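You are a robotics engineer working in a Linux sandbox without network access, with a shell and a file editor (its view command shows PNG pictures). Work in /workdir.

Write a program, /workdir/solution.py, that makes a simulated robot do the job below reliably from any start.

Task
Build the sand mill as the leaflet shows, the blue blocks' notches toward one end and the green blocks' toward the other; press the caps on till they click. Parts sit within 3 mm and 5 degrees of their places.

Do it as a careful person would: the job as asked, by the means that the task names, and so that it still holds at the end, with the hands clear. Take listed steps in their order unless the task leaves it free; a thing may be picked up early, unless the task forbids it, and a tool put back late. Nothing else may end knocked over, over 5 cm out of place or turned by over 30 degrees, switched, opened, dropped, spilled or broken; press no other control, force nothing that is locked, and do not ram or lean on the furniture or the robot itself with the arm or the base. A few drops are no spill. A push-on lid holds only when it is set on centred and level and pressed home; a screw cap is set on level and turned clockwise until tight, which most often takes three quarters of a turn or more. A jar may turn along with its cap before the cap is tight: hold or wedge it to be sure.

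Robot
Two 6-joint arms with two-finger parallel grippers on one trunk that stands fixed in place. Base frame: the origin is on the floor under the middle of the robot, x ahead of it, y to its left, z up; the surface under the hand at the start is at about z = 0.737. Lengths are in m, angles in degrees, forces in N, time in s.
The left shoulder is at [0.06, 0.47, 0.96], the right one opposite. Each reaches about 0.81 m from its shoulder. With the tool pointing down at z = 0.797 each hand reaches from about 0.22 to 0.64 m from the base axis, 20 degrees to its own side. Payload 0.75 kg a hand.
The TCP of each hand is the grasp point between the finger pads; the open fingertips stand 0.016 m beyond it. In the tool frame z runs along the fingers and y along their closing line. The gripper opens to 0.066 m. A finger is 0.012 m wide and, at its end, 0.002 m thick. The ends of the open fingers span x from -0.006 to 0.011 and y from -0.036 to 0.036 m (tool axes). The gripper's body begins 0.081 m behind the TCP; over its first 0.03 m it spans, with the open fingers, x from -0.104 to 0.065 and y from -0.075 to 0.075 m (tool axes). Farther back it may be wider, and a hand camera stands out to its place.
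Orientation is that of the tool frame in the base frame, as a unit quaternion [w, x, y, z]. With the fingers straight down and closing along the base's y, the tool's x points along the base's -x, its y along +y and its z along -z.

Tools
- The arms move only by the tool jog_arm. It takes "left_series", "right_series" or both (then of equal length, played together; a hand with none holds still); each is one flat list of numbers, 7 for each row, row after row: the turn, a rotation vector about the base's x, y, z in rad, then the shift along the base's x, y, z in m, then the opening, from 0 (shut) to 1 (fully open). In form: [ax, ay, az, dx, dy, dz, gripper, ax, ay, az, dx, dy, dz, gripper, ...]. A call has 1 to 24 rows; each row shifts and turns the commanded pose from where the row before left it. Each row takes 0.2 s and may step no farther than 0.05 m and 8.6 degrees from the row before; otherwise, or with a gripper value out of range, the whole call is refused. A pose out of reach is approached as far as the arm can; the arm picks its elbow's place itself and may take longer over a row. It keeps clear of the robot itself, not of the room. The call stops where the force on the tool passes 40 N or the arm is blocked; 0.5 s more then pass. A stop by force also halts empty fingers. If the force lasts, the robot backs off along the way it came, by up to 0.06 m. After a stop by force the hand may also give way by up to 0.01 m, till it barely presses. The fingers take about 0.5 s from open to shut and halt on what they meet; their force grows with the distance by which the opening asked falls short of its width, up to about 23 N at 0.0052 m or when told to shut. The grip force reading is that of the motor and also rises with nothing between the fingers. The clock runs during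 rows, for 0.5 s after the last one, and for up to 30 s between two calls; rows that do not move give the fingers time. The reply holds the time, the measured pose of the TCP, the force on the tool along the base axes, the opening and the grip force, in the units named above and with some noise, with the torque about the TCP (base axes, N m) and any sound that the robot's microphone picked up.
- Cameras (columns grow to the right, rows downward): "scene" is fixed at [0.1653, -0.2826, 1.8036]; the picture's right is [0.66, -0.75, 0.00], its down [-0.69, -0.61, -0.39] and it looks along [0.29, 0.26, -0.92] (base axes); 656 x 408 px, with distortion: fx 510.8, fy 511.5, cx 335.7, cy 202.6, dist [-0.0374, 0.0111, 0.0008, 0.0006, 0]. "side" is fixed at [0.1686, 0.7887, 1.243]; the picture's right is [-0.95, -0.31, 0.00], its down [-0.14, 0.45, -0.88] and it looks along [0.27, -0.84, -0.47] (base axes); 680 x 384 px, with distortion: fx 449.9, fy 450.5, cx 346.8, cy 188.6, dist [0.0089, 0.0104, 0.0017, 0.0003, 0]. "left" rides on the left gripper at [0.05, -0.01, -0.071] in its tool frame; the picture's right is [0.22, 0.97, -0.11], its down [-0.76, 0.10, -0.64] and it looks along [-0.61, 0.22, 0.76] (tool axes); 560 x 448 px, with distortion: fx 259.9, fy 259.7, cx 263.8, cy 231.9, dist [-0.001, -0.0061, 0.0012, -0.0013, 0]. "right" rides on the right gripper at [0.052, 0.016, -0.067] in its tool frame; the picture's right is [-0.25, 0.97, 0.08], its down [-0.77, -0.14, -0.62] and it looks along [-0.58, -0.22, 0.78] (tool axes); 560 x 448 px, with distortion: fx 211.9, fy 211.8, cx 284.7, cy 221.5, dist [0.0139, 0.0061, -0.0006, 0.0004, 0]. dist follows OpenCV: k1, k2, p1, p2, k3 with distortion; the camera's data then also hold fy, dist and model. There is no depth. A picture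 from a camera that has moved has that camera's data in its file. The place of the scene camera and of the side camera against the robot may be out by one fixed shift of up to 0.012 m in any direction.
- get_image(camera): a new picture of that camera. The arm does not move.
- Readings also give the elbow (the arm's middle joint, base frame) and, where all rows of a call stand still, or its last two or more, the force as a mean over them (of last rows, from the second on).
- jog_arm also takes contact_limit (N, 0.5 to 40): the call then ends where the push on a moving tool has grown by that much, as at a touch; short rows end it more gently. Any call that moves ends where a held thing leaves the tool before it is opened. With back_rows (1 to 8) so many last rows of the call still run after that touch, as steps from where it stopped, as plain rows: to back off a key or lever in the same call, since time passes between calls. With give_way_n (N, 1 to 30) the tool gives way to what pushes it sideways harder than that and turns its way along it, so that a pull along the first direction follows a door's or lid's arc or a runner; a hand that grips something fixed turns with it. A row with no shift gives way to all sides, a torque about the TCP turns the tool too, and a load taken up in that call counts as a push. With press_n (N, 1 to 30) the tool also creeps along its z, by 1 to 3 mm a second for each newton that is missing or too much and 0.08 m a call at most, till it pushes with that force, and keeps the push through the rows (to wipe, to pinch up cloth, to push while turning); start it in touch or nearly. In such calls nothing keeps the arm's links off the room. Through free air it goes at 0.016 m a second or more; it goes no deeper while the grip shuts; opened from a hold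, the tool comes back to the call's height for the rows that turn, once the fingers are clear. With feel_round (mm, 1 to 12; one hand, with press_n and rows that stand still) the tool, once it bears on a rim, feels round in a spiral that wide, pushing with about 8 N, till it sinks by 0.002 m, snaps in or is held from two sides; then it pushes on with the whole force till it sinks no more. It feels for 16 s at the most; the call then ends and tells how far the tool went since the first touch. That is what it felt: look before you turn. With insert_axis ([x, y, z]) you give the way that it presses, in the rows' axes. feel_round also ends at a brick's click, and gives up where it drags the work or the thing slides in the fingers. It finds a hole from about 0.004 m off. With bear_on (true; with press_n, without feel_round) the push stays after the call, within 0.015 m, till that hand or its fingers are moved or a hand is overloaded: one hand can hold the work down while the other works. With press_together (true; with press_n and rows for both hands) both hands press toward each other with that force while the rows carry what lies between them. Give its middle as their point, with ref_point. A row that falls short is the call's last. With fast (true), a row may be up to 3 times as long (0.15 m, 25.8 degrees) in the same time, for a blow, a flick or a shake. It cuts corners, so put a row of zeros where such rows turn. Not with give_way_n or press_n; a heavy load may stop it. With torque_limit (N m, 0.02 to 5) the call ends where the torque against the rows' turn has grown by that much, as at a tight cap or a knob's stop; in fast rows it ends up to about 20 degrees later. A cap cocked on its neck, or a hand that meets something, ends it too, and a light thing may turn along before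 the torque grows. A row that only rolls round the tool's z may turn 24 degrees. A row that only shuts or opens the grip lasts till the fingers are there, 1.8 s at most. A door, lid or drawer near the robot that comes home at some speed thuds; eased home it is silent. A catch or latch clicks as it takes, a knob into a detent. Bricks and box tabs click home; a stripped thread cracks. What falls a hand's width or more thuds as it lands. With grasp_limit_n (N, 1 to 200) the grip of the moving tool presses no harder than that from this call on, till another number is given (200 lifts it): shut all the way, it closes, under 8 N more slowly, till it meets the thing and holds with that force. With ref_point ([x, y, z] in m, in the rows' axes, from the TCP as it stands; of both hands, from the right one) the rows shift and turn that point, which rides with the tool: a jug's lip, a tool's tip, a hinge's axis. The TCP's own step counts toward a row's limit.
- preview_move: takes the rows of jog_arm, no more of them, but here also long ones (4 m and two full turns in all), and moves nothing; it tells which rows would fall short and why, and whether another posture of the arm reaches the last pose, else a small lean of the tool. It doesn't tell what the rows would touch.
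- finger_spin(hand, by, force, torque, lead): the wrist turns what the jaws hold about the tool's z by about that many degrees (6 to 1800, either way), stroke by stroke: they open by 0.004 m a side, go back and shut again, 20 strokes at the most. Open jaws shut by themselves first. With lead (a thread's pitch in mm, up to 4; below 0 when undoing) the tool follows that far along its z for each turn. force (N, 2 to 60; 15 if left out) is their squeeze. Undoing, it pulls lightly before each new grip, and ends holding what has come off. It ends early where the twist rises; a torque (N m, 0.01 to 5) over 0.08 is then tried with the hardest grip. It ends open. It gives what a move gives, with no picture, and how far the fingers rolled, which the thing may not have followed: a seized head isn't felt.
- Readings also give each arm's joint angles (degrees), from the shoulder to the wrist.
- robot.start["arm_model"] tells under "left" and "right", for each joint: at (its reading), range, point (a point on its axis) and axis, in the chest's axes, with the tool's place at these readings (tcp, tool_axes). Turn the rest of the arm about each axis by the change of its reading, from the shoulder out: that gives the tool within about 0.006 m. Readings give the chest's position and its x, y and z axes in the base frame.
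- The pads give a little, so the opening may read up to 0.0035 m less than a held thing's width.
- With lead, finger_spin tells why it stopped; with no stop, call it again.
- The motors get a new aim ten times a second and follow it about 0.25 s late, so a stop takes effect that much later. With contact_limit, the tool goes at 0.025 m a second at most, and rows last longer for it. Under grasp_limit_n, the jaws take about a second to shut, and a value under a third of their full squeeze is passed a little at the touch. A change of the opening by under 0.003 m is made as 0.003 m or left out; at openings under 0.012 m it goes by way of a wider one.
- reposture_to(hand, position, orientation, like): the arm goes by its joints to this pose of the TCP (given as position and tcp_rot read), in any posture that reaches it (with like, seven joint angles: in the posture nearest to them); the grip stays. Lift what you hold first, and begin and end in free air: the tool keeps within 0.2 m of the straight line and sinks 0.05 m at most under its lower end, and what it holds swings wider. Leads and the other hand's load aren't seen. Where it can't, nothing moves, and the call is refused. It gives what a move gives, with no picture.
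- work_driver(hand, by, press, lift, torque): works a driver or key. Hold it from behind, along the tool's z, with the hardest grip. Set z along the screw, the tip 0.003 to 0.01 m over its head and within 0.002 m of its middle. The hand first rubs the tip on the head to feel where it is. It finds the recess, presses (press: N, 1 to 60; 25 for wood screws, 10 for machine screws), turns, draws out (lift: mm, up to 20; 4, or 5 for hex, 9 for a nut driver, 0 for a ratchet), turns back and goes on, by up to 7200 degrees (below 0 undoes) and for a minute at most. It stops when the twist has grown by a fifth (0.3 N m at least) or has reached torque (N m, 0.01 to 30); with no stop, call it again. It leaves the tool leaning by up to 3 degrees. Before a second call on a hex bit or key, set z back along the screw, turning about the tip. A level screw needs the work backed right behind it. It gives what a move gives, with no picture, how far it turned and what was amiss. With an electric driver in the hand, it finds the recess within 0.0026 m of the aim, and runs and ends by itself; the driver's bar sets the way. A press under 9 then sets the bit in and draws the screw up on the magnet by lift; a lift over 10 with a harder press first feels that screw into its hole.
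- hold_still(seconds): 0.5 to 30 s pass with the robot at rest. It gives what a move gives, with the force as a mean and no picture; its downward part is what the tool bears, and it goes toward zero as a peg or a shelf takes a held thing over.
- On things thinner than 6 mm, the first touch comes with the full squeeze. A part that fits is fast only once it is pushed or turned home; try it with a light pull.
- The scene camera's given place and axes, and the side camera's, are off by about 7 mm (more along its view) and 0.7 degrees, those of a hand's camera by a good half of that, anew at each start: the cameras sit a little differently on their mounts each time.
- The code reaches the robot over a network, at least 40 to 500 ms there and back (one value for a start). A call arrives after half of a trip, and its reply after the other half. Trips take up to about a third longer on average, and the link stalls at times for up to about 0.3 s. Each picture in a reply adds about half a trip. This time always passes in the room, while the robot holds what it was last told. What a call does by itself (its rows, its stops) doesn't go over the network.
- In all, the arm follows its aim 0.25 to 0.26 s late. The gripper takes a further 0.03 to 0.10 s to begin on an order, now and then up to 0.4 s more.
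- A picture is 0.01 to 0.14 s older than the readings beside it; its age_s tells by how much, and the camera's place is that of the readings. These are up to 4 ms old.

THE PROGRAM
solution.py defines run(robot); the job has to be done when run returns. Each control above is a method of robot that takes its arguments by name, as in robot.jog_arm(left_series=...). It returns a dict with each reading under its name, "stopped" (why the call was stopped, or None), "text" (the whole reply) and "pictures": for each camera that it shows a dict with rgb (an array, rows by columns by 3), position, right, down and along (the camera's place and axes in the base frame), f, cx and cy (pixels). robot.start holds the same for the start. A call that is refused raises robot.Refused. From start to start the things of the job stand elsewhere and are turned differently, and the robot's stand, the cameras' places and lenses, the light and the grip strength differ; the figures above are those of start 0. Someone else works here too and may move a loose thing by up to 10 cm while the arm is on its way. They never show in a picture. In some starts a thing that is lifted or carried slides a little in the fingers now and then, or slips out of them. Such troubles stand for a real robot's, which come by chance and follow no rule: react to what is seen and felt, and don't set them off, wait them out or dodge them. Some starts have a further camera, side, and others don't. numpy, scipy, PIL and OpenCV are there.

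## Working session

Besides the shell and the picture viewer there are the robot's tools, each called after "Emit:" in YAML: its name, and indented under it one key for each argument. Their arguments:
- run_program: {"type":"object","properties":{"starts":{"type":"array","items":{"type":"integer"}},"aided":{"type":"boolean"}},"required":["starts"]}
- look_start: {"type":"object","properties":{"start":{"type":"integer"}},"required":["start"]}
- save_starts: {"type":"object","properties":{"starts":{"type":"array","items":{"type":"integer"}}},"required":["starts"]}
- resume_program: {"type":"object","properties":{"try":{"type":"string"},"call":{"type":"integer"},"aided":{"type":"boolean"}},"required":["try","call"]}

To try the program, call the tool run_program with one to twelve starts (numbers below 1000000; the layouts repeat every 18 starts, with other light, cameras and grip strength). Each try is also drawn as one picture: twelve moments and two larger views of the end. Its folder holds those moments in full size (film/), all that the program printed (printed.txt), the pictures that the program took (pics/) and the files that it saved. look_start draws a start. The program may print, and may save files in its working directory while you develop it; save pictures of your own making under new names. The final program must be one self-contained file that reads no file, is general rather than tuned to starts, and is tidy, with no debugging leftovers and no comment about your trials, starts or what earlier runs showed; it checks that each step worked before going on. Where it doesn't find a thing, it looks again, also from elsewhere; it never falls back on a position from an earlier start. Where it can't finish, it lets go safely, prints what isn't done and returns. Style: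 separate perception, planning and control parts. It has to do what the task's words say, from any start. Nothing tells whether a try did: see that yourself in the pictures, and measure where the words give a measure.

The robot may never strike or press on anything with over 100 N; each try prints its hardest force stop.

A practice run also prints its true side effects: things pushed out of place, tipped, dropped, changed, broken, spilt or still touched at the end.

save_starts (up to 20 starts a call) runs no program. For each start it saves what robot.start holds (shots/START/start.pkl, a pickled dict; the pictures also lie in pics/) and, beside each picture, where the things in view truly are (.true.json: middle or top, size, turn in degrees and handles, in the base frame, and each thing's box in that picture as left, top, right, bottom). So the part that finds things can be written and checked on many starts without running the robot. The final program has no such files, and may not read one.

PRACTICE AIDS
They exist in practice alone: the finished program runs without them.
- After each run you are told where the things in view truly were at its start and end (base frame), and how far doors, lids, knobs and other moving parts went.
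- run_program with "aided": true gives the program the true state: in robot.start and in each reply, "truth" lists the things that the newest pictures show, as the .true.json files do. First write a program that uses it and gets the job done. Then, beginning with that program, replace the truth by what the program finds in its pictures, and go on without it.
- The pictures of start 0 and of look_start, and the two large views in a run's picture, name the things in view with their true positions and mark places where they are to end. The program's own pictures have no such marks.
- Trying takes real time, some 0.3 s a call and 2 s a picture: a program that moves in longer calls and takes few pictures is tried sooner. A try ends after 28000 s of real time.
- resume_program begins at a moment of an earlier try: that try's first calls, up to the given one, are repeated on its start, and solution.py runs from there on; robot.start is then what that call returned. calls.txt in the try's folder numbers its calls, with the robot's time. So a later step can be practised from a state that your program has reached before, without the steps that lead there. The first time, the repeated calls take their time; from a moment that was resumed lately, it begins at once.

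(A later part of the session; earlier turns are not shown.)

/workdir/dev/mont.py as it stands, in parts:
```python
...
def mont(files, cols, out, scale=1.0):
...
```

```bash
cd /workdir && cat src/30_views.py dev/boot.py dev/pshapes.py
```

```text
# =====================================================================================
# Perception: pictures, and fitting the shapes to their edges
# =====================================================================================

class View:
    """A picture with its lens and the pose of its camera (x right, y down, z ahead)."""

    def __init__(self, picture):
        self.image = picture["rgb"].astype(np.float32)
        self.size = np.array(self.image.shape[1::-1])
        self.focal = np.array([picture["f"], picture.get("fy", picture["f"])])
        self.middle = np.array([picture["cx"], picture["cy"]])
        self.distortion = np.array(picture.get("dist", np.zeros(5)), float)
        axes = np.stack([picture[name] for name in ("right", "down", "along")], 1)
        self.frame = pose(Rotation.from_matrix(axes).as_matrix(), picture["position"])
        self.clear = np.ones(self.image.shape[:2], np.uint8)
        self.table_colour = None
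        self.paint_maps = {}

    def project(self, points):
        """Pixels of points in the base frame; far outside the picture for those behind it."""
        local = (points - self.frame[:3, 3]) @ self.frame[:3, :3]
        flat = local[..., :2] / np.maximum(local[..., 2:], 1e-4)
        x, y = flat[..., 0], flat[..., 1]
        k1, k2, p1, p2, k3 = self.distortion
        r2 = x * x + y * y
        bend = flat * (r2 * (k1 + r2 * (k2 + r2 * k3)))[..., None] + np.stack(
            [2 * p1 * x * y + p2 * (r2 + 2 * x * x), p1 * (r2 + 2 * y * y) + 2 * p2 * x * y], -1)
        return (flat + bend * (r2 < 3.5)[..., None]) * self.focal + self.middle

    def rays(self, pixels):
        flat = (np.asarray(pixels, float).reshape(-1, 1, 2) - self.middle) / self.focal
        flat = cv2.undistortPoints(flat, np.eye(3), self.distortion)[:, 0]
        return unit(np.column_stack([flat, np.ones(len(flat))])) @ self.frame[:3, :3].T

    def shows(self, pixels):
        """Which pixels lie in the picture, clear of the camera's own fingers."""
        inside = np.all((pixels > 3) & (pixels < self.size - 4), -1)
        index = np.where(inside[..., None], pixels + 0.5, 0).astype(int)
        return inside & (self.clear[index[..., 1], index[..., 0]] > 0)

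    def colours(self, pixels):
        return cv2.remap(self.image, pixels.astype(np.float32), None, cv2.INTER_CUBIC,
                         borderMode=cv2.BORDER_REPLICATE).clip(0, 255)

    def paint_map(self, paint):
        """+1 where the picture shows the paint, -1 where not, about 0 where the robot is in the way."""
        if paint not in self.paint_maps:
            smooth = cv2.GaussianBlur(self.image, (0, 0), 0.7)
            robot = 0 if paint == BLACK else np.maximum(likeness(smooth, BLACK, self.table_colour), 1 - self.clear)
            alike = 2 * likeness(smooth, paint, self.table_colour) - 1
            self.paint_maps[paint] = (alike * (1 - robot) - 0.15 * robot).astype(np.float32)
        return self.paint_maps[paint]


def trace(bodies, origin, rays):
    """What each ray meets first: distance, index of the body, paint (-1: none) and normal."""
    depth = np.full(len(rays), np.inf)
    owner, paint = np.full((2, len(rays)), -1)
    normal = np.zeros((len(rays), 3))
    for index, body in enumerate(bodies):
        axes = body.frame[:3, :3]
        start, local = (origin - body.frame[:3, 3]) @ axes / body.scale, rays @ axes
        offsets = np.array([solid.centre for solid in body.solids]) - start
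        radii = np.array([solid.radius for solid in body.solids])
        along = (local @ offsets.T).max(0, initial=0.0)
        for solid in itertools.compress(body.solids, norm(offsets) ** 2 - along ** 2 < radii ** 2):
            met, distance, face = solid.hit(start, local)
            first = distance * body.scale < depth[met]
            met = met[first]
            depth[met], normal[met] = distance[first] * body.scale, face[first] @ axes.T
            owner[met], paint[met] = index, solid.paint
    return depth, owner, paint, normal


class Outline:
    """Points along those edges of a body that a view should show, and where it shows them."""

    def __init__(self, view, body, bodies, spacing=3.0):
        self.view, self.body = view, body
        self.points, self.tangents = self._sample(spacing)
        eye = view.frame[:3, 3]
        sight = self.places() - eye
        across = unit(np.cross(sight, self.tangents @ body.frame[:3, :3].T)) * 0.6 / view.focal[0]
        rays = unit(np.vstack([unit(sight) - across, unit(sight) + across]))
        depth, owner, paint, normal = (np.stack(np.split(found, 2)) for found in trace(bodies, eye, rays))
        beyond = (depth - norm(sight)) / norm(sight) * view.focal[0]
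        own = (owner == bodies.index(body)) & (abs(beyond) < 4)
        crease = np.sum(normal[0] * normal[1], 1) < 0.6
        step = (beyond.max(0) > 12) | (paint[0] != paint[1])
        keep = own.any(0) & (beyond.min(0) > -4) & (crease | step) & ~(own & (paint == OTHER)).any(0)
        self.points, self.tangents, self.paints = self.points[keep], self.tangents[keep], paint[:, keep]
        self.found, self.normals = np.zeros((2, len(self.points), 2))
        self.quality = np.zeros(len(self.points))

    def _sample(self, spacing):
        view, body = self.view, self.body
        edges = np.vstack([solid.edges for solid in body.solids])
        normals = np.vstack([solid.edge_normals for solid in body.solids])
        eye = (view.frame[:3, 3] - body.frame[:3, 3]) @ body.frame[:3, :3] / body.scale
        facing = np.einsum("ekj,ej->ek", normals, eye - edges[:, 0]) > 0
        sharp = np.sum(normals[:, 0] * normals[:, 1], 1) < 0.75
        edges = edges[(facing[:, 0] != facing[:, 1]) | (sharp & facing.any(1))]
        ranges = norm(edges - eye)
        spans = norm(np.diff(unit(edges - eye), axis=1)[:, 0]) * view.focal[0] / spacing
        ends = np.cumsum(spans)
        marks = np.arange(0.5, spans.sum(), max(1.0, spans.sum() / 900))
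        index = np.searchsorted(ends, marks)
        part = 1 - (ends[index] - marks) / spans[index]
        part = part * ranges[index, 0] / (part * ranges[index, 0] + (1 - part) * ranges[index, 1])
        runs = edges[index, 1] - edges[index, 0]
        points = edges[index, 0] + part[:, None] * runs
        shown = view.shows(view.project(carry(body.frame, points * body.scale)))
        return points[shown], unit(runs[shown])

    def places(self):
        return carry(self.body.frame, self.points * self.body.scale)

    def search(self, reach):
        """Look up to so many pixels across each edge for a step between the right colours."""
        if not len(self.points):
            return
        view, places = self.view, self.places()
        pixels = view.project(places)
        along = unit(view.project(places + 1e-5 * self.tangents @ self.body.frame[:3, :3].T) - pixels)
        self.normals = np.column_stack([-along[:, 1], along[:, 0]])
        offsets = np.arange(-int(2 * reach) - 4, int(2 * reach) + 5) / 2
        line = pixels[:, None] + offsets[:, None] * self.normals[:, None]
        colour = np.mean([view.colours(line + side * along[:, None]) for side in (-1, 0, 1)], 0)
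        change = colour[:, 2:] - colour[:, :-2]
        slope = np.sqrt((change @ (0.3, 0.59, 0.11)) ** 2 + 0.15 * np.sum(change ** 2, -1))
        before, here, after = slope[:, 2:-4], slope[:, 3:-3], slope[:, 4:-2]
        score = (here >= before) & (here > after) * view.shows(line[:, 4:-4])
        score = score * here ** 2 / (here ** 2 + 16) * (here / (here.max(1, keepdims=True) + 1e-6)) ** 0.5
        for side, beside in enumerate((colour[:, 1:-7], colour[:, 7:-1])):
            paint, opposite = self.paints[side], self.paints[1 - side]
            known = (paint >= 0) & (paint != OTHER)
            alike = likeness(beside, np.where(known, paint, opposite)[:, None], view.table_colour)
            score = score * np.where(known[:, None], 0.05 + 0.95 * alike, 1 - 0.6 * alike)
        best = (score * np.exp(-0.5 * (offsets[4:-4] / reach) ** 2)).argmax(1)
        pick = np.arange(len(best)), best
        peak = (before - after)[pick] / np.minimum((before - 2 * here + after)[pick], -1e-6) / 4
        self.found = pixels + (offsets[4:-4][best] + peak.clip(-0.25, 0.25))[:, None] * self.normals
        self.quality = score[pick] * np.where(self.paints[0] == self.paints[1], 0.5, 1.0)

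    def misses(self):
        return np.sum((self.found - self.view.project(self.places())) * self.normals, 1)

    def gradients(self):
        """How each point's pixel moves across its edge for a shift of the point."""
        local = (self.places() - self.view.frame[:3, 3]) @ self.view.frame[:3, :3]
        depth = np.maximum(local[:, 2:], 5 * MM)
        lateral = self.normals * self.view.focal / depth
        ahead = -np.sum(lateral * local[:, :2] / depth, 1)
        return np.column_stack([lateral, ahead]) @ self.view.frame[:3, :3].T

    def confirmed(self):
        """For each point on a border between two colours, whether the picture bears it out."""
        borders = self.paints[0] != self.paints[1]
        return ((abs(self.misses()) < 1.0) & (self.quality > 0.15))[borders]


class Belief:
    """That a view or body is near a pose, in the base frame or in the frame of an anchor."""

    def __init__(self, thing, turn_spread, shift_spread, anchor=None):
        self.thing, self.anchor = thing, anchor
        self.frame = thing.frame if anchor is None else inverse(anchor.frame) @ thing.frame
        self.spread = np.concatenate([np.ones(3) * turn_spread, np.ones(3) * shift_spread])

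    def rows(self, slots, width):
        expected = self.frame if self.anchor is None else self.anchor.frame @ self.frame
        rows = np.zeros((6, width))
        rows[:, slots[self.thing]] = np.eye(6)
        if self.anchor in slots:
            follows = np.eye(6)
            follows[3:, :3] = np.cross(np.eye(3), expected[:3, 3] - self.anchor.frame[:3, 3]).T
            rows[:, slots[self.anchor]] = -follows
        return rows / self.spread[:, None], twist_between(self.thing.frame, expected) / self.spread


EDGE_NOISE = 0.7


def edge_rows(outline, slots, width, tolerance):
    """Weighted least-squares rows of an outline; the last column is that of the common size."""
    misses, gradients, places = outline.misses(), outline.gradients(), outline.places()
    weights = np.sqrt(outline.quality) / (1 + (misses / tolerance) ** 2) / EDGE_NOISE
    rows = np.zeros((len(misses), width))
    for thing, sign in ((outline.body, 1), (outline.view, -1)):
        if thing in slots:
            rows[:, slots[thing]] = sign * np.hstack([np.cross(places - thing.frame[:3, 3], gradients), gradients])
    rows[:, -1] = np.sum(gradients * (places - outline.body.frame[:3, 3]), 1)
    return rows * weights[:, None], misses * weights


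def fit(pairs, bodies, beliefs, reaches=(8, 4, 2)):
    """Move the things that have beliefs till each (view, body) pair's edges match.

    Bodies hide one another. Returns the pairs' outlines.
    """
    things = list(dict.fromkeys(belief.thing for belief in beliefs))
    slots = {thing: slice(6 * k, 6 * k + 6) for k, thing in enumerate(things)}
    width = 6 * len(things) + 1
    for reach in reaches:
        outlines = [Outline(view, body, bodies) for view, body in pairs]
        for outline in outlines:
            outline.search(reach)
        for tolerance in reach * np.array([0.9, 0.6, 0.4, 0.3]):
            parts = [edge_rows(outline, slots, width, tolerance) for outline in outlines]
            parts = [(rows * 2 / reach, misses * 2 / reach) for rows, misses in parts]
            parts += [belief.rows(slots, width) for belief in beliefs]
            rows, misses = (np.concatenate(part) for part in zip(*parts))
            rows = rows[:, :-1]
            step = np.linalg.solve(rows.T @ rows, rows.T @ misses)
            for thing, slot in slots.items():
                thing.frame = twisted(thing.frame, step[slot])
    return outlines


def patch(view, body, bodies, count=1200):
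    """A grid of the pixels that a body should cover, with their paints and the area of each."""
    corners = view.project(carry(body.frame, body.corners()))
    low, high = np.maximum(corners.min(0), -20), np.minimum(corners.max(0), view.size + 20)
    if np.any(high - low < 2):
        return np.zeros((0, 2), int), np.zeros(0, int), 1
    step = max(1, int(np.sqrt(np.prod(high - low) / count) + 0.5))
    grid = np.mgrid[int(low[0]):int(high[0]) + 1:step, int(low[1]):int(high[1]) + 1:step].reshape(2, -1).T
    _, owner, paint, _ = trace(bodies, view.frame[:3, 3], view.rays(grid))
    seen = (owner == bodies.index(body)) & (paint != OTHER) & (paint != HOLE)
    return grid[seen], paint[seen], step * step


def best_shift(view, body, bodies, radius):
    """The shift in the picture that lays the body best over its colours, and the pixels so won."""
    pixels, paints, area = patch(view, body, bodies)
    best, gain = np.zeros(2, int), 0.0
    if not len(pixels):
        return best, gain
    coarse = max(1, int(radius / 6))
    for step, span in ((coarse, int(radius / coarse)), (1, coarse // 2 + 1)):
        shifts = best + step * np.mgrid[-span:span + 1, -span:span + 1].reshape(2, -1).T
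        gains = -1e-3 * norm(shifts)
        for paint in np.unique(paints):
            spots = pixels[paints == paint] + shifts[:, None]
            held = spots.clip(0, view.size - 1)
            gains += np.where((held == spots).all(-1), view.paint_map(paint)[held[..., 1], held[..., 0]], -0.15).sum(1)
        best, gain = shifts[gains.argmax()], gains.max() * area
    return best, gain


def middle(body):
    corners = body.corners()
    return carry(body.frame, (corners.min(0) + corners.max(0))[None] / 2)[0]
for f in ['src/10_geometry.py','dev/pshapes.py','src/25_colours.py','src/30_views.py','dev/common.py']: exec(compile(open('/workdir/'+f).read(),f,'exec'))
np.set_printoptions(precision=2,suppress=True,linewidth=170)
if os.path.exists('/workdir/out/P.json'): P0.update(json.load(open('/workdir/out/P.json')))
SHP={n:shape(n,P0) for n in NAMES.values()}
U=np.array([1/DEG]*3+[1000]*3)
def toolof(o,h):
    q=o[h+'_tcp_rot']; return pose(Rotation.from_quat(q[1:]+q[:1]).as_matrix(),o[h+'_position'])
def tablecol(v):
    t=tint(v.image).reshape(-1,3); m=(t[:,0]<-0.03)&(t[:,0]>-0.4)&(abs(t[:,1]+0.05)<0.25)&(t[:,2]>4.3)
    return np.median(v.image.reshape(-1,3)[m],0).astype(np.float32)
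def dpoints(pts,s0,s1):
    def near(S):
        e=np.vstack([s.edges for s in S]); d=e[:,1]-e[:,0]
        t=(np.einsum('nej,ej->ne',pts[:,None]-e[:,0],d)/np.sum(d*d,1)).clip(0,1); c=e[:,0]+t[...,None]*d
        return c,norm(c-pts[:,None]),np.concatenate([[i]*len(s.edges) for i,s in enumerate(S)]),unit(d)
    c,ds,own,u=near(s0); k=ds.argmin(1); c1,d1,own1,u1=near(s1)
    d1=d1+(own1!=own[k][:,None])+(abs(u[k]@u1.T)<0.98)
    return c1[np.arange(len(pts)),d1.argmin(1)]-pts
def shapefit(items,keys,P,reaches=(4,3,2,2,1.5,1.5),sig=3.0):
    # items: (view, body, bodies, maker, beliefs)
    for reach in reaches:
        H=np.eye(len(keys))/sig**2; g=np.zeros(len(keys)); cache={}; outs=[]
        for v,b,bodies,mk,bel in items:
            if mk not in cache: cache[mk]=(mk(P),[mk({**P,k:P[k]+(0.001 if abs(P[k])<0.6 and k!='fy' else 0.02)}) for k in keys])
            b.solids=cache[mk][0]
            o=fit([(v,b)],bodies,bel,(reach,))[0]; outs.append(o)
            if len(o.points)<5: continue
            sl={bel[0].thing:slice(0,6)}; A,r=edge_rows(o,sl,7,reach*0.4); A=A[:,:6]
            w=np.sqrt(o.quality)/(1+(o.misses()/(reach*0.4))**2)/EDGE_NOISE; G=o.gradients()@b.frame[:3,:3]*b.scale
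            S=np.stack([np.sum(G*dpoints(o.points,b.solids,s1),1)*w/(0.001 if abs(P[k])<0.6 and k!='fy' else 0.02) for k,s1 in zip(keys,cache[mk][1])],1)
            A2,r2=bel[0].rows(sl,6); A=np.vstack([A,A2]); r=np.r_[r,r2]; S=np.vstack([S,np.zeros((6,len(keys)))])
            S=S-A@np.linalg.lstsq(A,S,rcond=None)[0]; H+=S.T@S; g+=S.T@r
        d=np.linalg.solve(H,g)
        for k,x in zip(keys,d): P[k]+=float(np.clip(x*1.3,-2,2))
    print({k:(round(P[k],3),round(float(s),2)) for k,s in zip(keys,np.sqrt(np.diag(np.linalg.inv(H))))},np.concatenate([o.confirmed() for o in outs]).mean().round(2))
    return outs
# parametric shapes for measuring dimensions
BLUE,GREEN,PURPLE,RED,YELLOW,ORANGE,WHITE,WOOD,BROWN,BLACK,HOLE,TABLE,OTHER=range(13)
P0=dict(bl=62.5,bt=10,hb=52,hg=78,px=48,py=36,hr=5.7,nx=18,nw=5,nd=10,nc=2.5,nxg=18,
 Bx=100,By=65,Bt=12,Bh=191.5,pr=5,pt=3.4,pc=3,Bc=1,
 rh=36,c0=18,c1=28,ct=10,
 Hx=48,Hy=27.5,Hh=56,Hx0=23,Hy0=27.5,Hs=8,Sx=17,Sy=24,Hw=3,Hwx=3.4,
 cr=9,ch=18.5,cz=13,cr1=7,cz1=16.5,cr2=3.5,
 wr=40,wy=30,w0=15,w1=18,ar=4,al=48,k0=8,k1=4.5,kh=25,
 Rx=90,Ry=46,Rt=6,Rr=-45,Rl=51,Ru=14,Ry0=28,Ry1=40,Rh=58,Rn=5,Ra=52,
 f0x=6,f0z=14,f1x=-6,f1z=16.5,fy=0.3,fs=0.087,ft=1.6,fo=0.42,f2x=17,f3x=-29)
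def block(p,paint):
    h=p['hb'] if paint==BLUE else p['hg']; L=p['bl']; ys=(-p['bt'],p['bt']); n=p['nx'] if paint==BLUE else p['nxg']; w=p['nw']; c=p['nc']
    return [prism([(-L,0),(-L,h),(n-w-c,h),(n-w,h-c),(n-w,0)],ys,paint),prism([(L,0),(L,h),(n+w+c,h),(n+w,h-c),(n+w,0)],ys,paint),
      box((n-w,n+w),ys,(0,h-p['nd']),paint)]+[lathe([(p['hr'],-0.02),(p['hr'],h+0.02)],HOLE,(s*p['px'],0,0)) for s in(-1,1)]
def base(p):
    return [box((-p['Bx'],p['Bx']),(-p['By'],p['By']),(0,p['Bt']),WOOD)]+[lathe([(p['pr'],p['Bt']),(p['pr'],p['Bh']-p['pc']),(p['pt'],p['Bh'])],WOOD,(a*p['px'],b*p['py'],0)) for a in(-1,1) for b in(-1,1)]
def bridge(p):
    o=[]
    for s in(-1,1):
        o+=[box((-p['bl'],p['bl']),(s*p['py']-p['bt'],s*p['py']+p['bt']),(0,p['rh']),WHITE),box((s*p['c0'],s*p['c1']),(p['bt']-p['py'],p['py']-p['bt']),(p['rh']-p['ct'],p['rh']),WHITE)]
        o+=[lathe([(p['hr'],-0.02),(p['hr'],p['rh']+0.02)],HOLE,(a*p['px'],s*p['py'],0)) for a in(-1,1)]
    return o
def hopper(p):
    o=[box((-p['Sx'],p['Sx']),(-p['Sy'],p['Sy']),(0,p['Hs']),ORANGE)]
    lv=[(p['Hx0'],p['Hy0'],p['Hs']),(p['Hx'],p['Hy'],p['Hh'])]
    for s in(-1,1):
        o+=[Solid([(a*(x-k*p['Hwx']),s*(y-k*p['Hw']),z) for x,y,z in lv for a in(-1,1) for k in(0,1)],ORANGE),
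            Solid([(s*(x-k*p['Hwx']),a*(y-k*p['Hw']),z) for x,y,z in lv for a in(-1,1) for k in(0,1)],ORANGE)]
    return o
def cap(p): return [lathe([(p['cr'],0),(p['cr'],p['cz']),(p['cr1'],p['cz1']),(p['cr2'],p['ch'])],PURPLE)]
def wheel(p,paint):
    r=p['wr'] if paint==RED else p['wy']; o=[]
    for s in(-1,1):
        o+=[lathe([(r,s*p['w0']),(r,s*p['w1'])],paint,axis=1,sides=48),lathe([(p['k0'],s*p['w1']),(p['k1'],s*p['kh'])],WOOD,axis=1,sides=16),lathe([(p['ar'],s*p['kh']),(p['ar'],s*p['al'])],WOOD,axis=1,sides=16)]
    return o+[lathe([(r-2,-p['w0']),(r-2,p['w0'])],OTHER,axis=1)]
def rest(p):
    o=[box((-p['Rx'],p['Rx']),(-p['Ry'],p['Ry']),(0,p['Rt']),BROWN)]
    for x in(p['Rr'],p['Rl']):
        for s in(-1,1):
            ys=(s*p['Ry0'],s*p['Ry1'])
            o+=[box((x+a*p['Rn'],x+a*p['Ru']),ys,(p['Rt'],p['Rh']),BROWN) for a in(-1,1)]+[box((x-p['Rn'],x+p['Rn']),ys,(p['Rt'],p['Ra']-p['ar']),BROWN)]
    return o
def fingers(p,w):
    o=[]
    for s in(-1,1):
        def piece(pts,outer=None): return Solid([(x,s*(w*500+p['fy']+y),z) for x,z in pts for y in((15-z)*p['fs'],outer or p['ft']+(15-z)*p['fo'])],BLACK if outer is None else OTHER)
        o+=[piece([(p['f0x'],p['f0z']),(p['f1x'],p['f1z']),(p['f2x'],-36),(p['f3x']*0.8,-36)]),piece([(17,-36),(26,-46),(26,-54),(17,-62),(17,-81),(-26,-81),(-31,-54),(-24,-36)],30)]
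    return o
def shape(n,p):
    return {'blue':lambda:block(p,BLUE),'green':lambda:block(p,GREEN),'base':lambda:base(p),'bridge':lambda:bridge(p),'hopper':lambda:hopper(p),'cap':lambda:cap(p),'red':lambda:wheel(p,RED),'yellow':lambda:wheel(p,YELLOW),'rest':lambda:rest(p)}[n]()
```

```bash
cd /workdir && cat dev/common.py dev/kin0.py dev/lib0.py dev/mont.py dev/fit_fingers.py; cat solution.py | head -80
```

```text
import sys,os,json,pickle,glob,time
sys.path.insert(0,'/workdir/dev')
from mont import mont
NAMES={'blue side block':'blue','green side block':'green','mill base':'base','post cap':'cap','mill bridge':'bridge','sand hopper':'hopper','red paddle wheel':'red','yellow paddle wheel':'yellow','wheel rest':'rest'}
def truth(s):
    th={}
    for f in glob.glob(f'/workdir/shots/{s%18}/pics/000_*.true.json')+glob.glob(f'/workdir/shots/{s%18+18}/pics/000_*.true.json'):
        for t in json.load(open(f))['things']:
            if not any(k[0]==t['name'] and np.linalg.norm(np.array(k[1])-t['centre'])<0.005 for k in th): th[(t['name'],tuple(t['centre']))]=t
    return [th[k] for k in sorted(th)]
def true_scale(T):
    t=[t for t in T if t['name']=='mill base'][0]; return sum(t['size'])/(0.2+0.13+0.1915)
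def true_table(T):
    return np.mean([t['centre'][2]-t['size'][2]/2 for t in T if NAMES.get(t['name']) in('blue','green','base','cap','bridge','hopper','rest')])
def true_frame(t,z0):
    n=NAMES[t['name']]; c=list(t['centre'])
    if n not in('red','yellow'): c[2]=z0
    return pose(turn(2,t['yaw']*DEG),c)
def draw(view,outs,k=2,crop=None):
    im=cv2.resize(view.image[:,:,::-1].astype(np.uint8),None,fx=k,fy=k,interpolation=cv2.INTER_CUBIC)
    for o in outs:
        if o.view is not view or not len(o.points): continue
        px=view.project(o.places()); m=o.misses()
        for p,mm,q in zip(px,m,o.quality):
            c=(0,255,0) if abs(mm)<0.5 and q>0.1 else (0,255,255) if abs(mm)<1 and q>0.1 else (0,0,255)
            if abs(p).max()<2000: cv2.circle(im,tuple(int(round(x)) for x in ((p+0.5)*k-0.5)*16),12,c,-1,cv2.LINE_AA,4)
    if crop:
        px=np.vstack([view.project(o.places()) for o in outs if o.view is view]+[np.zeros((0,2))])
        c=(px.min(0)+px.max(0))/2 if len(px) else view.size/2
        x,y=np.clip(c-np.array(crop)/2,0,view.size-crop).astype(int); im=im[y*k:(y+crop[1])*k,x*k:(x+crop[0])*k]
    return im
L1=np.hypot(0.05955,0.3); A1=np.arctan2(0.05955,0.3); L2=0.3; L3=0.1997
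SH={'left':np.array([0.06,0.47,0.96]),'right':np.array([0.06,-0.47,0.96])}
def ik(h,p,R):
    w=np.array(p)-L3*R[:,2]-SH[h]
    q1=np.arctan2(w[1],w[0]); r=np.hypot(w[0],w[1]); d=np.hypot(r,w[2])
    c=(d*d-L1*L1-L2*L2)/(2*L1*L2)
    if abs(c)>1: return None
    b=np.arccos(c); up=np.arctan2(r,w[2])-np.arctan2(L2*np.sin(b),L1+L2*np.cos(b))
    q2=up-A1; q4=b+A1
    F=rz(np.degrees(q1))@ry(np.degrees(q2+q4))
    M=F.T@R
    a,b,c=Rot.from_matrix(M).as_euler('ZYZ',degrees=True)
    s=-1 if h=='left' else 1
    return np.array([s*np.degrees(q1),np.degrees(q2),0,np.degrees(q4),s*a,b,s*c])
def look_pose(h,start,eye,target,roll_hint,pix=(0,-0.45)):
    p=start['pictures'][h]; R0=qm(start[h+'_tcp_rot'])
    c=R0.T@(p['position']-np.array(start[h+'_position']))
    v=R0.T@(p['along']+pix[0]*p['right']+pix[1]*p['down']); v/=np.linalg.norm(v)
    d=np.array(target)-np.array(eye); d/=np.linalg.norm(d)
    R=Rot.align_vectors([d,roll_hint],[v,[0,1,0]],weights=[np.inf,1])[0].as_matrix()
    return np.array(eye)-R@c,R
def okq(q): return not(q is None or q[3]<25 or q[5]>120 or abs(q[4])>150 or abs(q[6])>160 or q[3]>165 or q[1]>68 or q[5]<10)
class Ex:
    def __init__(s,robot):
        s.robot=robot; s.L=Arm(robot,'left'); s.R=Arm(robot,'right'); s.log=[]
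        s.T={}
        for t in robot.start.get('truth',[]): s.T.setdefault(t['name'],[]).append(t)
    def snap(s,a,tag=''):
        im=s.robot.get_image(camera=a.h)
        s.log.append((a.h,{k:v for k,v in a.last.items() if k!='pictures'},im['pictures'][a.h],tag,im.get('truth')))
        pickle.dump(s.log,open('log.pkl','wb'))
    def pathok(s,a,p,R):
        rv=Rot.from_matrix(R@a.R.T).as_rotvec(); q0=None
        for t in np.linspace(0,1,25):
            q=ik(a.h,a.p+(p-a.p)*t,Rot.from_rotvec(rv*t).as_matrix()@a.R)
            if not okq(q) or (q0 is not None and abs(q-q0).max()>40): return False
            q0=q
        return True
    def look(s,a,eye,tg,tag='',zmin=0.0):
        d=np.array(tg)-SH[a.h]; d[2]=0; d/=np.linalg.norm(d); best=None
        for roll in range(-180,180,15):
          for pix in [(0,-0.35),(0,-0.1),(0,0.15)]:
            p,Rm=look_pose(a.h,s.robot.start,eye,tg,rz(roll)@[-d[1],d[0],0],pix)
            q=ik(a.h,p,Rm)
            if not okq(q) or Rm[2,2]>-0.3 or p[2]<zmin or abs(Rm[2,1])>0.6: continue
            c=abs(roll)/180+pix[1]*3+2*(1+Rm[2,2])
            if (best is None or c<best[0]) and s.pathok(a,p,Rm): best=(c,p,Rm)
        if best is None: print('skip',tag,eye); return
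        a.go(best[1],best[2],still=2,verbose=False); s.snap(a,tag)
import numpy as np, pickle
from scipy.spatial.transform import Rotation as Rot
DOWN=np.array([[-1.,0,0],[0,1,0],[0,0,-1]])
def rz(d): return Rot.from_euler('z',d,degrees=True).as_matrix()
def ry(d): return Rot.from_euler('y',d,degrees=True).as_matrix()
def rx(d): return Rot.from_euler('x',d,degrees=True).as_matrix()
def qm(q): return Rot.from_quat([q[1],q[2],q[3],q[0]]).as_matrix()
class Arm:
    def __init__(s,robot,h):
        s.r=robot; s.h=h; s.last=robot.start
        s.p=np.array(robot.start[h+'_position']); s.R=qm(robot.start[h+'_tcp_rot']); s.g=1.0
    def go(s,p=None,R=None,g=None,step=0.03,still=0,verbose=True,**kw):
        p=s.p if p is None else np.array(p,float); R=s.R if R is None else R
        if g is not None: s.g=g
        rv=Rot.from_matrix(R@s.R.T).as_rotvec(); d=p-s.p
        n=max(1,int(np.ceil(max(np.linalg.norm(d)/step,np.degrees(np.linalg.norm(rv))/8))))
        rows=[list(rv/n)+list(d/n)+[s.g]]*n+[[0]*6+[s.g]]*still
        for i in range(0,len(rows),24):
            o=s.r.jog_arm(**{s.h+'_series':[float(x) for r in rows[i:i+24] for x in r]},**kw)
        s.p=p; s.R=R; s.last=o
        if verbose: print(s.h,'t',o['clock'],'cmd',np.round(p,4),'err mm',np.round((np.array(o[s.h+'_position'])-p)*1000,1),'rot',np.round(Rot.from_matrix(qm(o[s.h+'_tcp_rot'])@R.T).as_rotvec(degrees=True),1),'F',o[s.h+'_force'],'w',o[s.h+'_grip_width'],o['stopped'],o[s.h+'_joint angles'])
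        return o
import cv2, numpy as np, sys
def mont(files, cols, out, scale=1.0):
    ims=[cv2.imread(f) if isinstance(f,str) else f for f in files]
    ims=[cv2.resize(i,None,fx=scale,fy=scale,interpolation=cv2.INTER_CUBIC if scale>1 else cv2.INTER_AREA) for i in ims]
    h=max(i.shape[0] for i in ims); w=max(i.shape[1] for i in ims)
    rows=(len(ims)+cols-1)//cols
    M=np.zeros((rows*h,cols*w,3),np.uint8)
    for k,i in enumerate(ims):
        M[k//cols*h:k//cols*h+i.shape[0],k%cols*w:k%cols*w+i.shape[1]]=i
    cv2.imwrite(out,M)
if __name__=='__main__':
    mont(sys.argv[4:],int(sys.argv[2]),sys.argv[1],float(sys.argv[3]))
exec(open('/workdir/dev/boot.py').read())
P=dict(P0)
# measure silhouette points once, then solve for three straight lines per finger
groups=[]
def meas(p,o,h):
    v=View(p); v.table_colour=tablecol(v); v.frame=inverse(toolof(o,h))@v.frame; w=round(o[h+'_grip_width'],3); f0=v.frame
    b=Body(fingers(P,w),pose()); bel=[Belief(v,0.25*DEG,2.5*MM)]
    old=Outline.search
    def s2(self,r): old(self,r); self.quality=self.quality*(self.paints.min(0)<0)
    Outline.search=s2
    o=fit([(v,b)],[b],bel,(30,15,8,4,3))[0]; Outline.search=old
    k=(o.quality>0.3)&(abs(o.misses())<2); X=o.points[k]*1000; t=o.tangents[k]
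    kind=np.where(abs(t[:,0])>0.8,2,np.where(abs(t[:,1])>0.8,-1,np.where(X[:,0]>2,0,1)))
    inner=abs(X[:,1])-w*500-P['fy']-(15-X[:,2])*P['fs']<0.3
    ok=(kind>=0)&(X[:,2]>-28)&(inner==(kind>0))&((kind==2)&(abs(X[:,0]-2)<3.5)|(kind!=2)&(X[:,2]<18))
    v.frame=f0
    return f0,v.rays(o.found[k][ok]),kind[ok],np.sign(X[ok,1]),np.full(ok.sum(),w)
L=pickle.load(open('/workdir/runs/006_start16/log.pkl','rb'))
for ids in ((0,1,2),(18,19,20)):
    m=[meas(L[i][2],L[i][1],L[i][0]) for i in ids]; groups.append([m[0][0]]+[np.concatenate([x[k] for x in m]) for k in range(1,5)])
for s in range(56):
    d=pickle.load(open(f'/workdir/shots/{s}/start.pkl','rb'))
    for h in HANDS: groups.append(meas(d['pictures'][h],d,h))
def resid(g,x,c):
    f0,rays,kind,side,w=g
    A=np.array([[x[0],x[1],15],[x[4],x[5],15],[0,x[8],x[9]]])*MM; B=np.array([[x[2],x[3],-36],[x[6],x[7],-36],[10,x[8],x[10]]])*MM
    def pl(Q): Q=Q[kind].copy(); Q[:,1]=(Q[:,1]+w/2)*side; return Q-f0[:3,3]-c[3:]*MM
    n=unit(np.cross(pl(A),pl(B))); r=np.sum(n*(rays@Rotation.from_rotvec(c[:3]*DEG).as_matrix().T),1)*250/0.25
    return np.r_[r/np.sqrt(1+abs(r)/2),c/([0.25]*3+[2.5]*3)]
x=np.array([6,3,18,23,-6,1,-23,5,1,16,16.]); C=np.zeros((len(groups),6))

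x0=x.copy()
r=least_squares(lambda z:np.r_[resid(groups[0],z[:11],z[11:17]),resid(groups[1],z[:11],z[17:]),(z[:11]-x0)/5],np.r_[x,np.zeros(12)])
print(r.x,np.sqrt(np.mean(r.fun**2))); x=r.x[:11]; C[:2]=r.x[11:].reshape(2,6)
for it in range(30):
    H=np.eye(11)*0.3; gg=np.zeros(11); rs=[]
    for i,g in enumerate(groups):
        r=least_squares(lambda c:resid(g,x,c),C[i],method='lm'); C[i]=r.x; rs.append(np.sqrt(np.mean(r.fun**2)))
        S=np.stack([(resid(g,x+e*1e-5,C[i])-r.fun)/1e-5 for e in np.eye(11)],1); S-=r.jac@np.linalg.lstsq(r.jac,S,rcond=None)[0]
        wt=(10 if i<2 else 1); H+=wt*S.T@S; gg-=wt*S.T@r.fun
    x+=np.linalg.solve(H,gg)
print(x,np.sqrt(np.diag(np.linalg.inv(H)))); print(C[:2],C.mean(0),C.std(0),abs(C).max(0)); print(np.percentile(rs,[10,50,90,100]),rs[:2])
import numpy as np, pickle
from scipy.spatial.transform import Rotation as Rot
DOWN=np.array([[-1.,0,0],[0,1,0],[0,0,-1]])
def rz(d): return Rot.from_euler('z',d,degrees=True).as_matrix()
def ry(d): return Rot.from_euler('y',d,degrees=True).as_matrix()
def rx(d): return Rot.from_euler('x',d,degrees=True).as_matrix()
def qm(q): return Rot.from_quat([q[1],q[2],q[3],q[0]]).as_matrix()
class Arm:
    def __init__(s,robot,h):
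        s.r=robot; s.h=h; s.last=robot.start
        s.p=np.array(robot.start[h+'_position']); s.R=qm(robot.start[h+'_tcp_rot']); s.g=1.0
    def go(s,p=None,R=None,g=None,step=0.03,still=0,verbose=True,**kw):
        p=s.p if p is None else np.array(p,float); R=s.R if R is None else R
        if g is not None: s.g=g
        rv=Rot.from_matrix(R@s.R.T).as_rotvec(); d=p-s.p
        n=max(1,int(np.ceil(max(np.linalg.norm(d)/step,np.degrees(np.linalg.norm(rv))/8))))
        rows=[list(rv/n)+list(d/n)+[s.g]]*n+[[0]*6+[s.g]]*still
        for i in range(0,len(rows),24):
            o=s.r.jog_arm(**{s.h+'_series':[float(x) for r in rows[i:i+24] for x in r]},**kw)
        s.p=p; s.R=R; s.last=o
        if verbose: print(s.h,'t',o['clock'],'cmd',np.round(p,4),'err mm',np.round((np.array(o[s.h+'_position'])-p)*1000,1),'rot',np.round(Rot.from_matrix(qm(o[s.h+'_tcp_rot'])@R.T).as_rotvec(degrees=True),1),'F',o[s.h+'_force'],'w',o[s.h+'_grip_width'],o['stopped'],o[s.h+'_joint angles'])
        return o
L1=np.hypot(0.05955,0.3); A1=np.arctan2(0.05955,0.3); L2=0.3; L3=0.1997
SH={'left':np.array([0.06,0.47,0.96]),'right':np.array([0.06,-0.47,0.96])}
def ik(h,p,R):
    w=np.array(p)-L3*R[:,2]-SH[h]
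    q1=np.arctan2(w[1],w[0]); r=np.hypot(w[0],w[1]); d=np.hypot(r,w[2])
    c=(d*d-L1*L1-L2*L2)/(2*L1*L2)
    if abs(c)>1: return None
    b=np.arccos(c); up=np.arctan2(r,w[2])-np.arctan2(L2*np.sin(b),L1+L2*np.cos(b))
    q2=up-A1; q4=b+A1
    F=rz(np.degrees(q1))@ry(np.degrees(q2+q4))
    M=F.T@R
    a,b,c=Rot.from_matrix(M).as_euler('ZYZ',degrees=True)
    s=-1 if h=='left' else 1
    return np.array([s*np.degrees(q1),np.degrees(q2),0,np.degrees(q4),s*a,b,s*c])
def look_pose(h,start,eye,target,roll_hint,pix=(0,-0.45)):
    p=start['pictures'][h]; R0=qm(start[h+'_tcp_rot'])
    c=R0.T@(p['position']-np.array(start[h+'_position']))
    v=R0.T@(p['along']+pix[0]*p['right']+pix[1]*p['down']); v/=np.linalg.norm(v)
    d=np.array(target)-np.array(eye); d/=np.linalg.norm(d)
    R=Rot.align_vectors([d,roll_hint],[v,[0,1,0]],weights=[np.inf,1])[0].as_matrix()
    return np.array(eye)-R@c,R
def okq(q): return not(q is None or q[3]<25 or q[5]>120 or abs(q[4])>150 or abs(q[6])>160 or q[3]>165 or q[1]>68 or q[5]<10)
class Ex:
    def __init__(s,robot):
        s.robot=robot; s.L=Arm(robot,'left'); s.R=Arm(robot,'right'); s.log=[]
        s.T={}
        for t in robot.start.get('truth',[]): s.T.setdefault(t['name'],[]).append(t)
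    def snap(s,a,tag=''):
        im=s.robot.get_image(camera=a.h)
        s.log.append((a.h,{k:v for k,v in a.last.items() if k!='pictures'},im['pictures'][a.h],tag,im.get('truth')))
        pickle.dump(s.log,open('log.pkl','wb'))
    def pathok(s,a,p,R):
        rv=Rot.from_matrix(R@a.R.T).as_rotvec(); q0=None
        for t in np.linspace(0,1,25):
            q=ik(a.h,a.p+(p-a.p)*t,Rot.from_rotvec(rv*t).as_matrix()@a.R)
            if not okq(q) or (q0 is not None and abs(q-q0).max()>40): return False
            q0=q
        return True
    def look(s,a,eye,tg,tag='',zmin=0.0):
        d=np.array(tg)-SH[a.h]; d[2]=0; d/=np.linalg.norm(d); best=None
        for roll in range(-180,180,15):
          for pix in [(0,-0.35),(0,-0.1),(0,0.15)]:
            p,Rm=look_pose(a.h,s.robot.start,eye,tg,rz(roll)@[-d[1],d[0],0],pix)
            q=ik(a.h,p,Rm)
            if not okq(q) or Rm[2,2]>-0.3 or p[2]<zmin or abs(Rm[2,1])>0.6: continue
            c=abs(roll)/180+pix[1]*3+2*(1+Rm[2,2])
            if (best is None or c<best[0]) and s.pathok(a,p,Rm): best=(c,p,Rm)
        if best is None: print('skip',tag,eye); return
        a.go(best[1],best[2],still=2,verbose=False); s.snap(a,tag)
def run(robot):
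    E=Ex(robot); L,R=E.L,E.R
    R.go([0.33,-0.33,1.05],DOWN)
    L.go([0.45,0.40,0.90],DOWN)
    for g in (1,0.66,0.33,0):
        L.go(g=g,still=5); E.snap(L,'fingers')
    L.go(g=1,still=4)
    caps=sorted(E.T['post cap'],key=lambda t:-t['centre'][1]); c=np.array(caps[0]['centre'])
    for az,el in [(180,88),(180,40),(120,35)]:
```

View /workdir/start0/pics/000_scene.png

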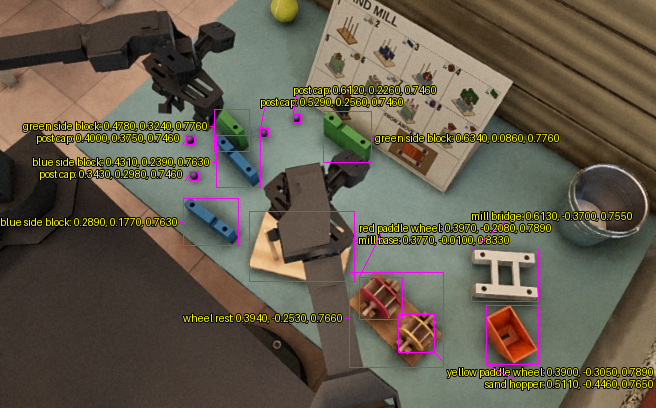

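```bash
cd /workdir && rm -f out/P.json out/labels.pkl && export OMP_NUM_THREADS=1 OPENBLAS_NUM_THREADS=1 && cat > /tmp/a.py <<'E'
exec(open('/workdir/dev/boot.py').read())
L=pickle.load(open('/workdir/runs/005_start2/log.pkl','rb'))
ims=[L[i][2]['rgb'][:,:,::-1] for i in (1,4,11,18,25,32)]
mont(ims,3,'/workdir/out/a.png',1.0)
E
python3 /tmp/a.py
```

```text
(no output)
```

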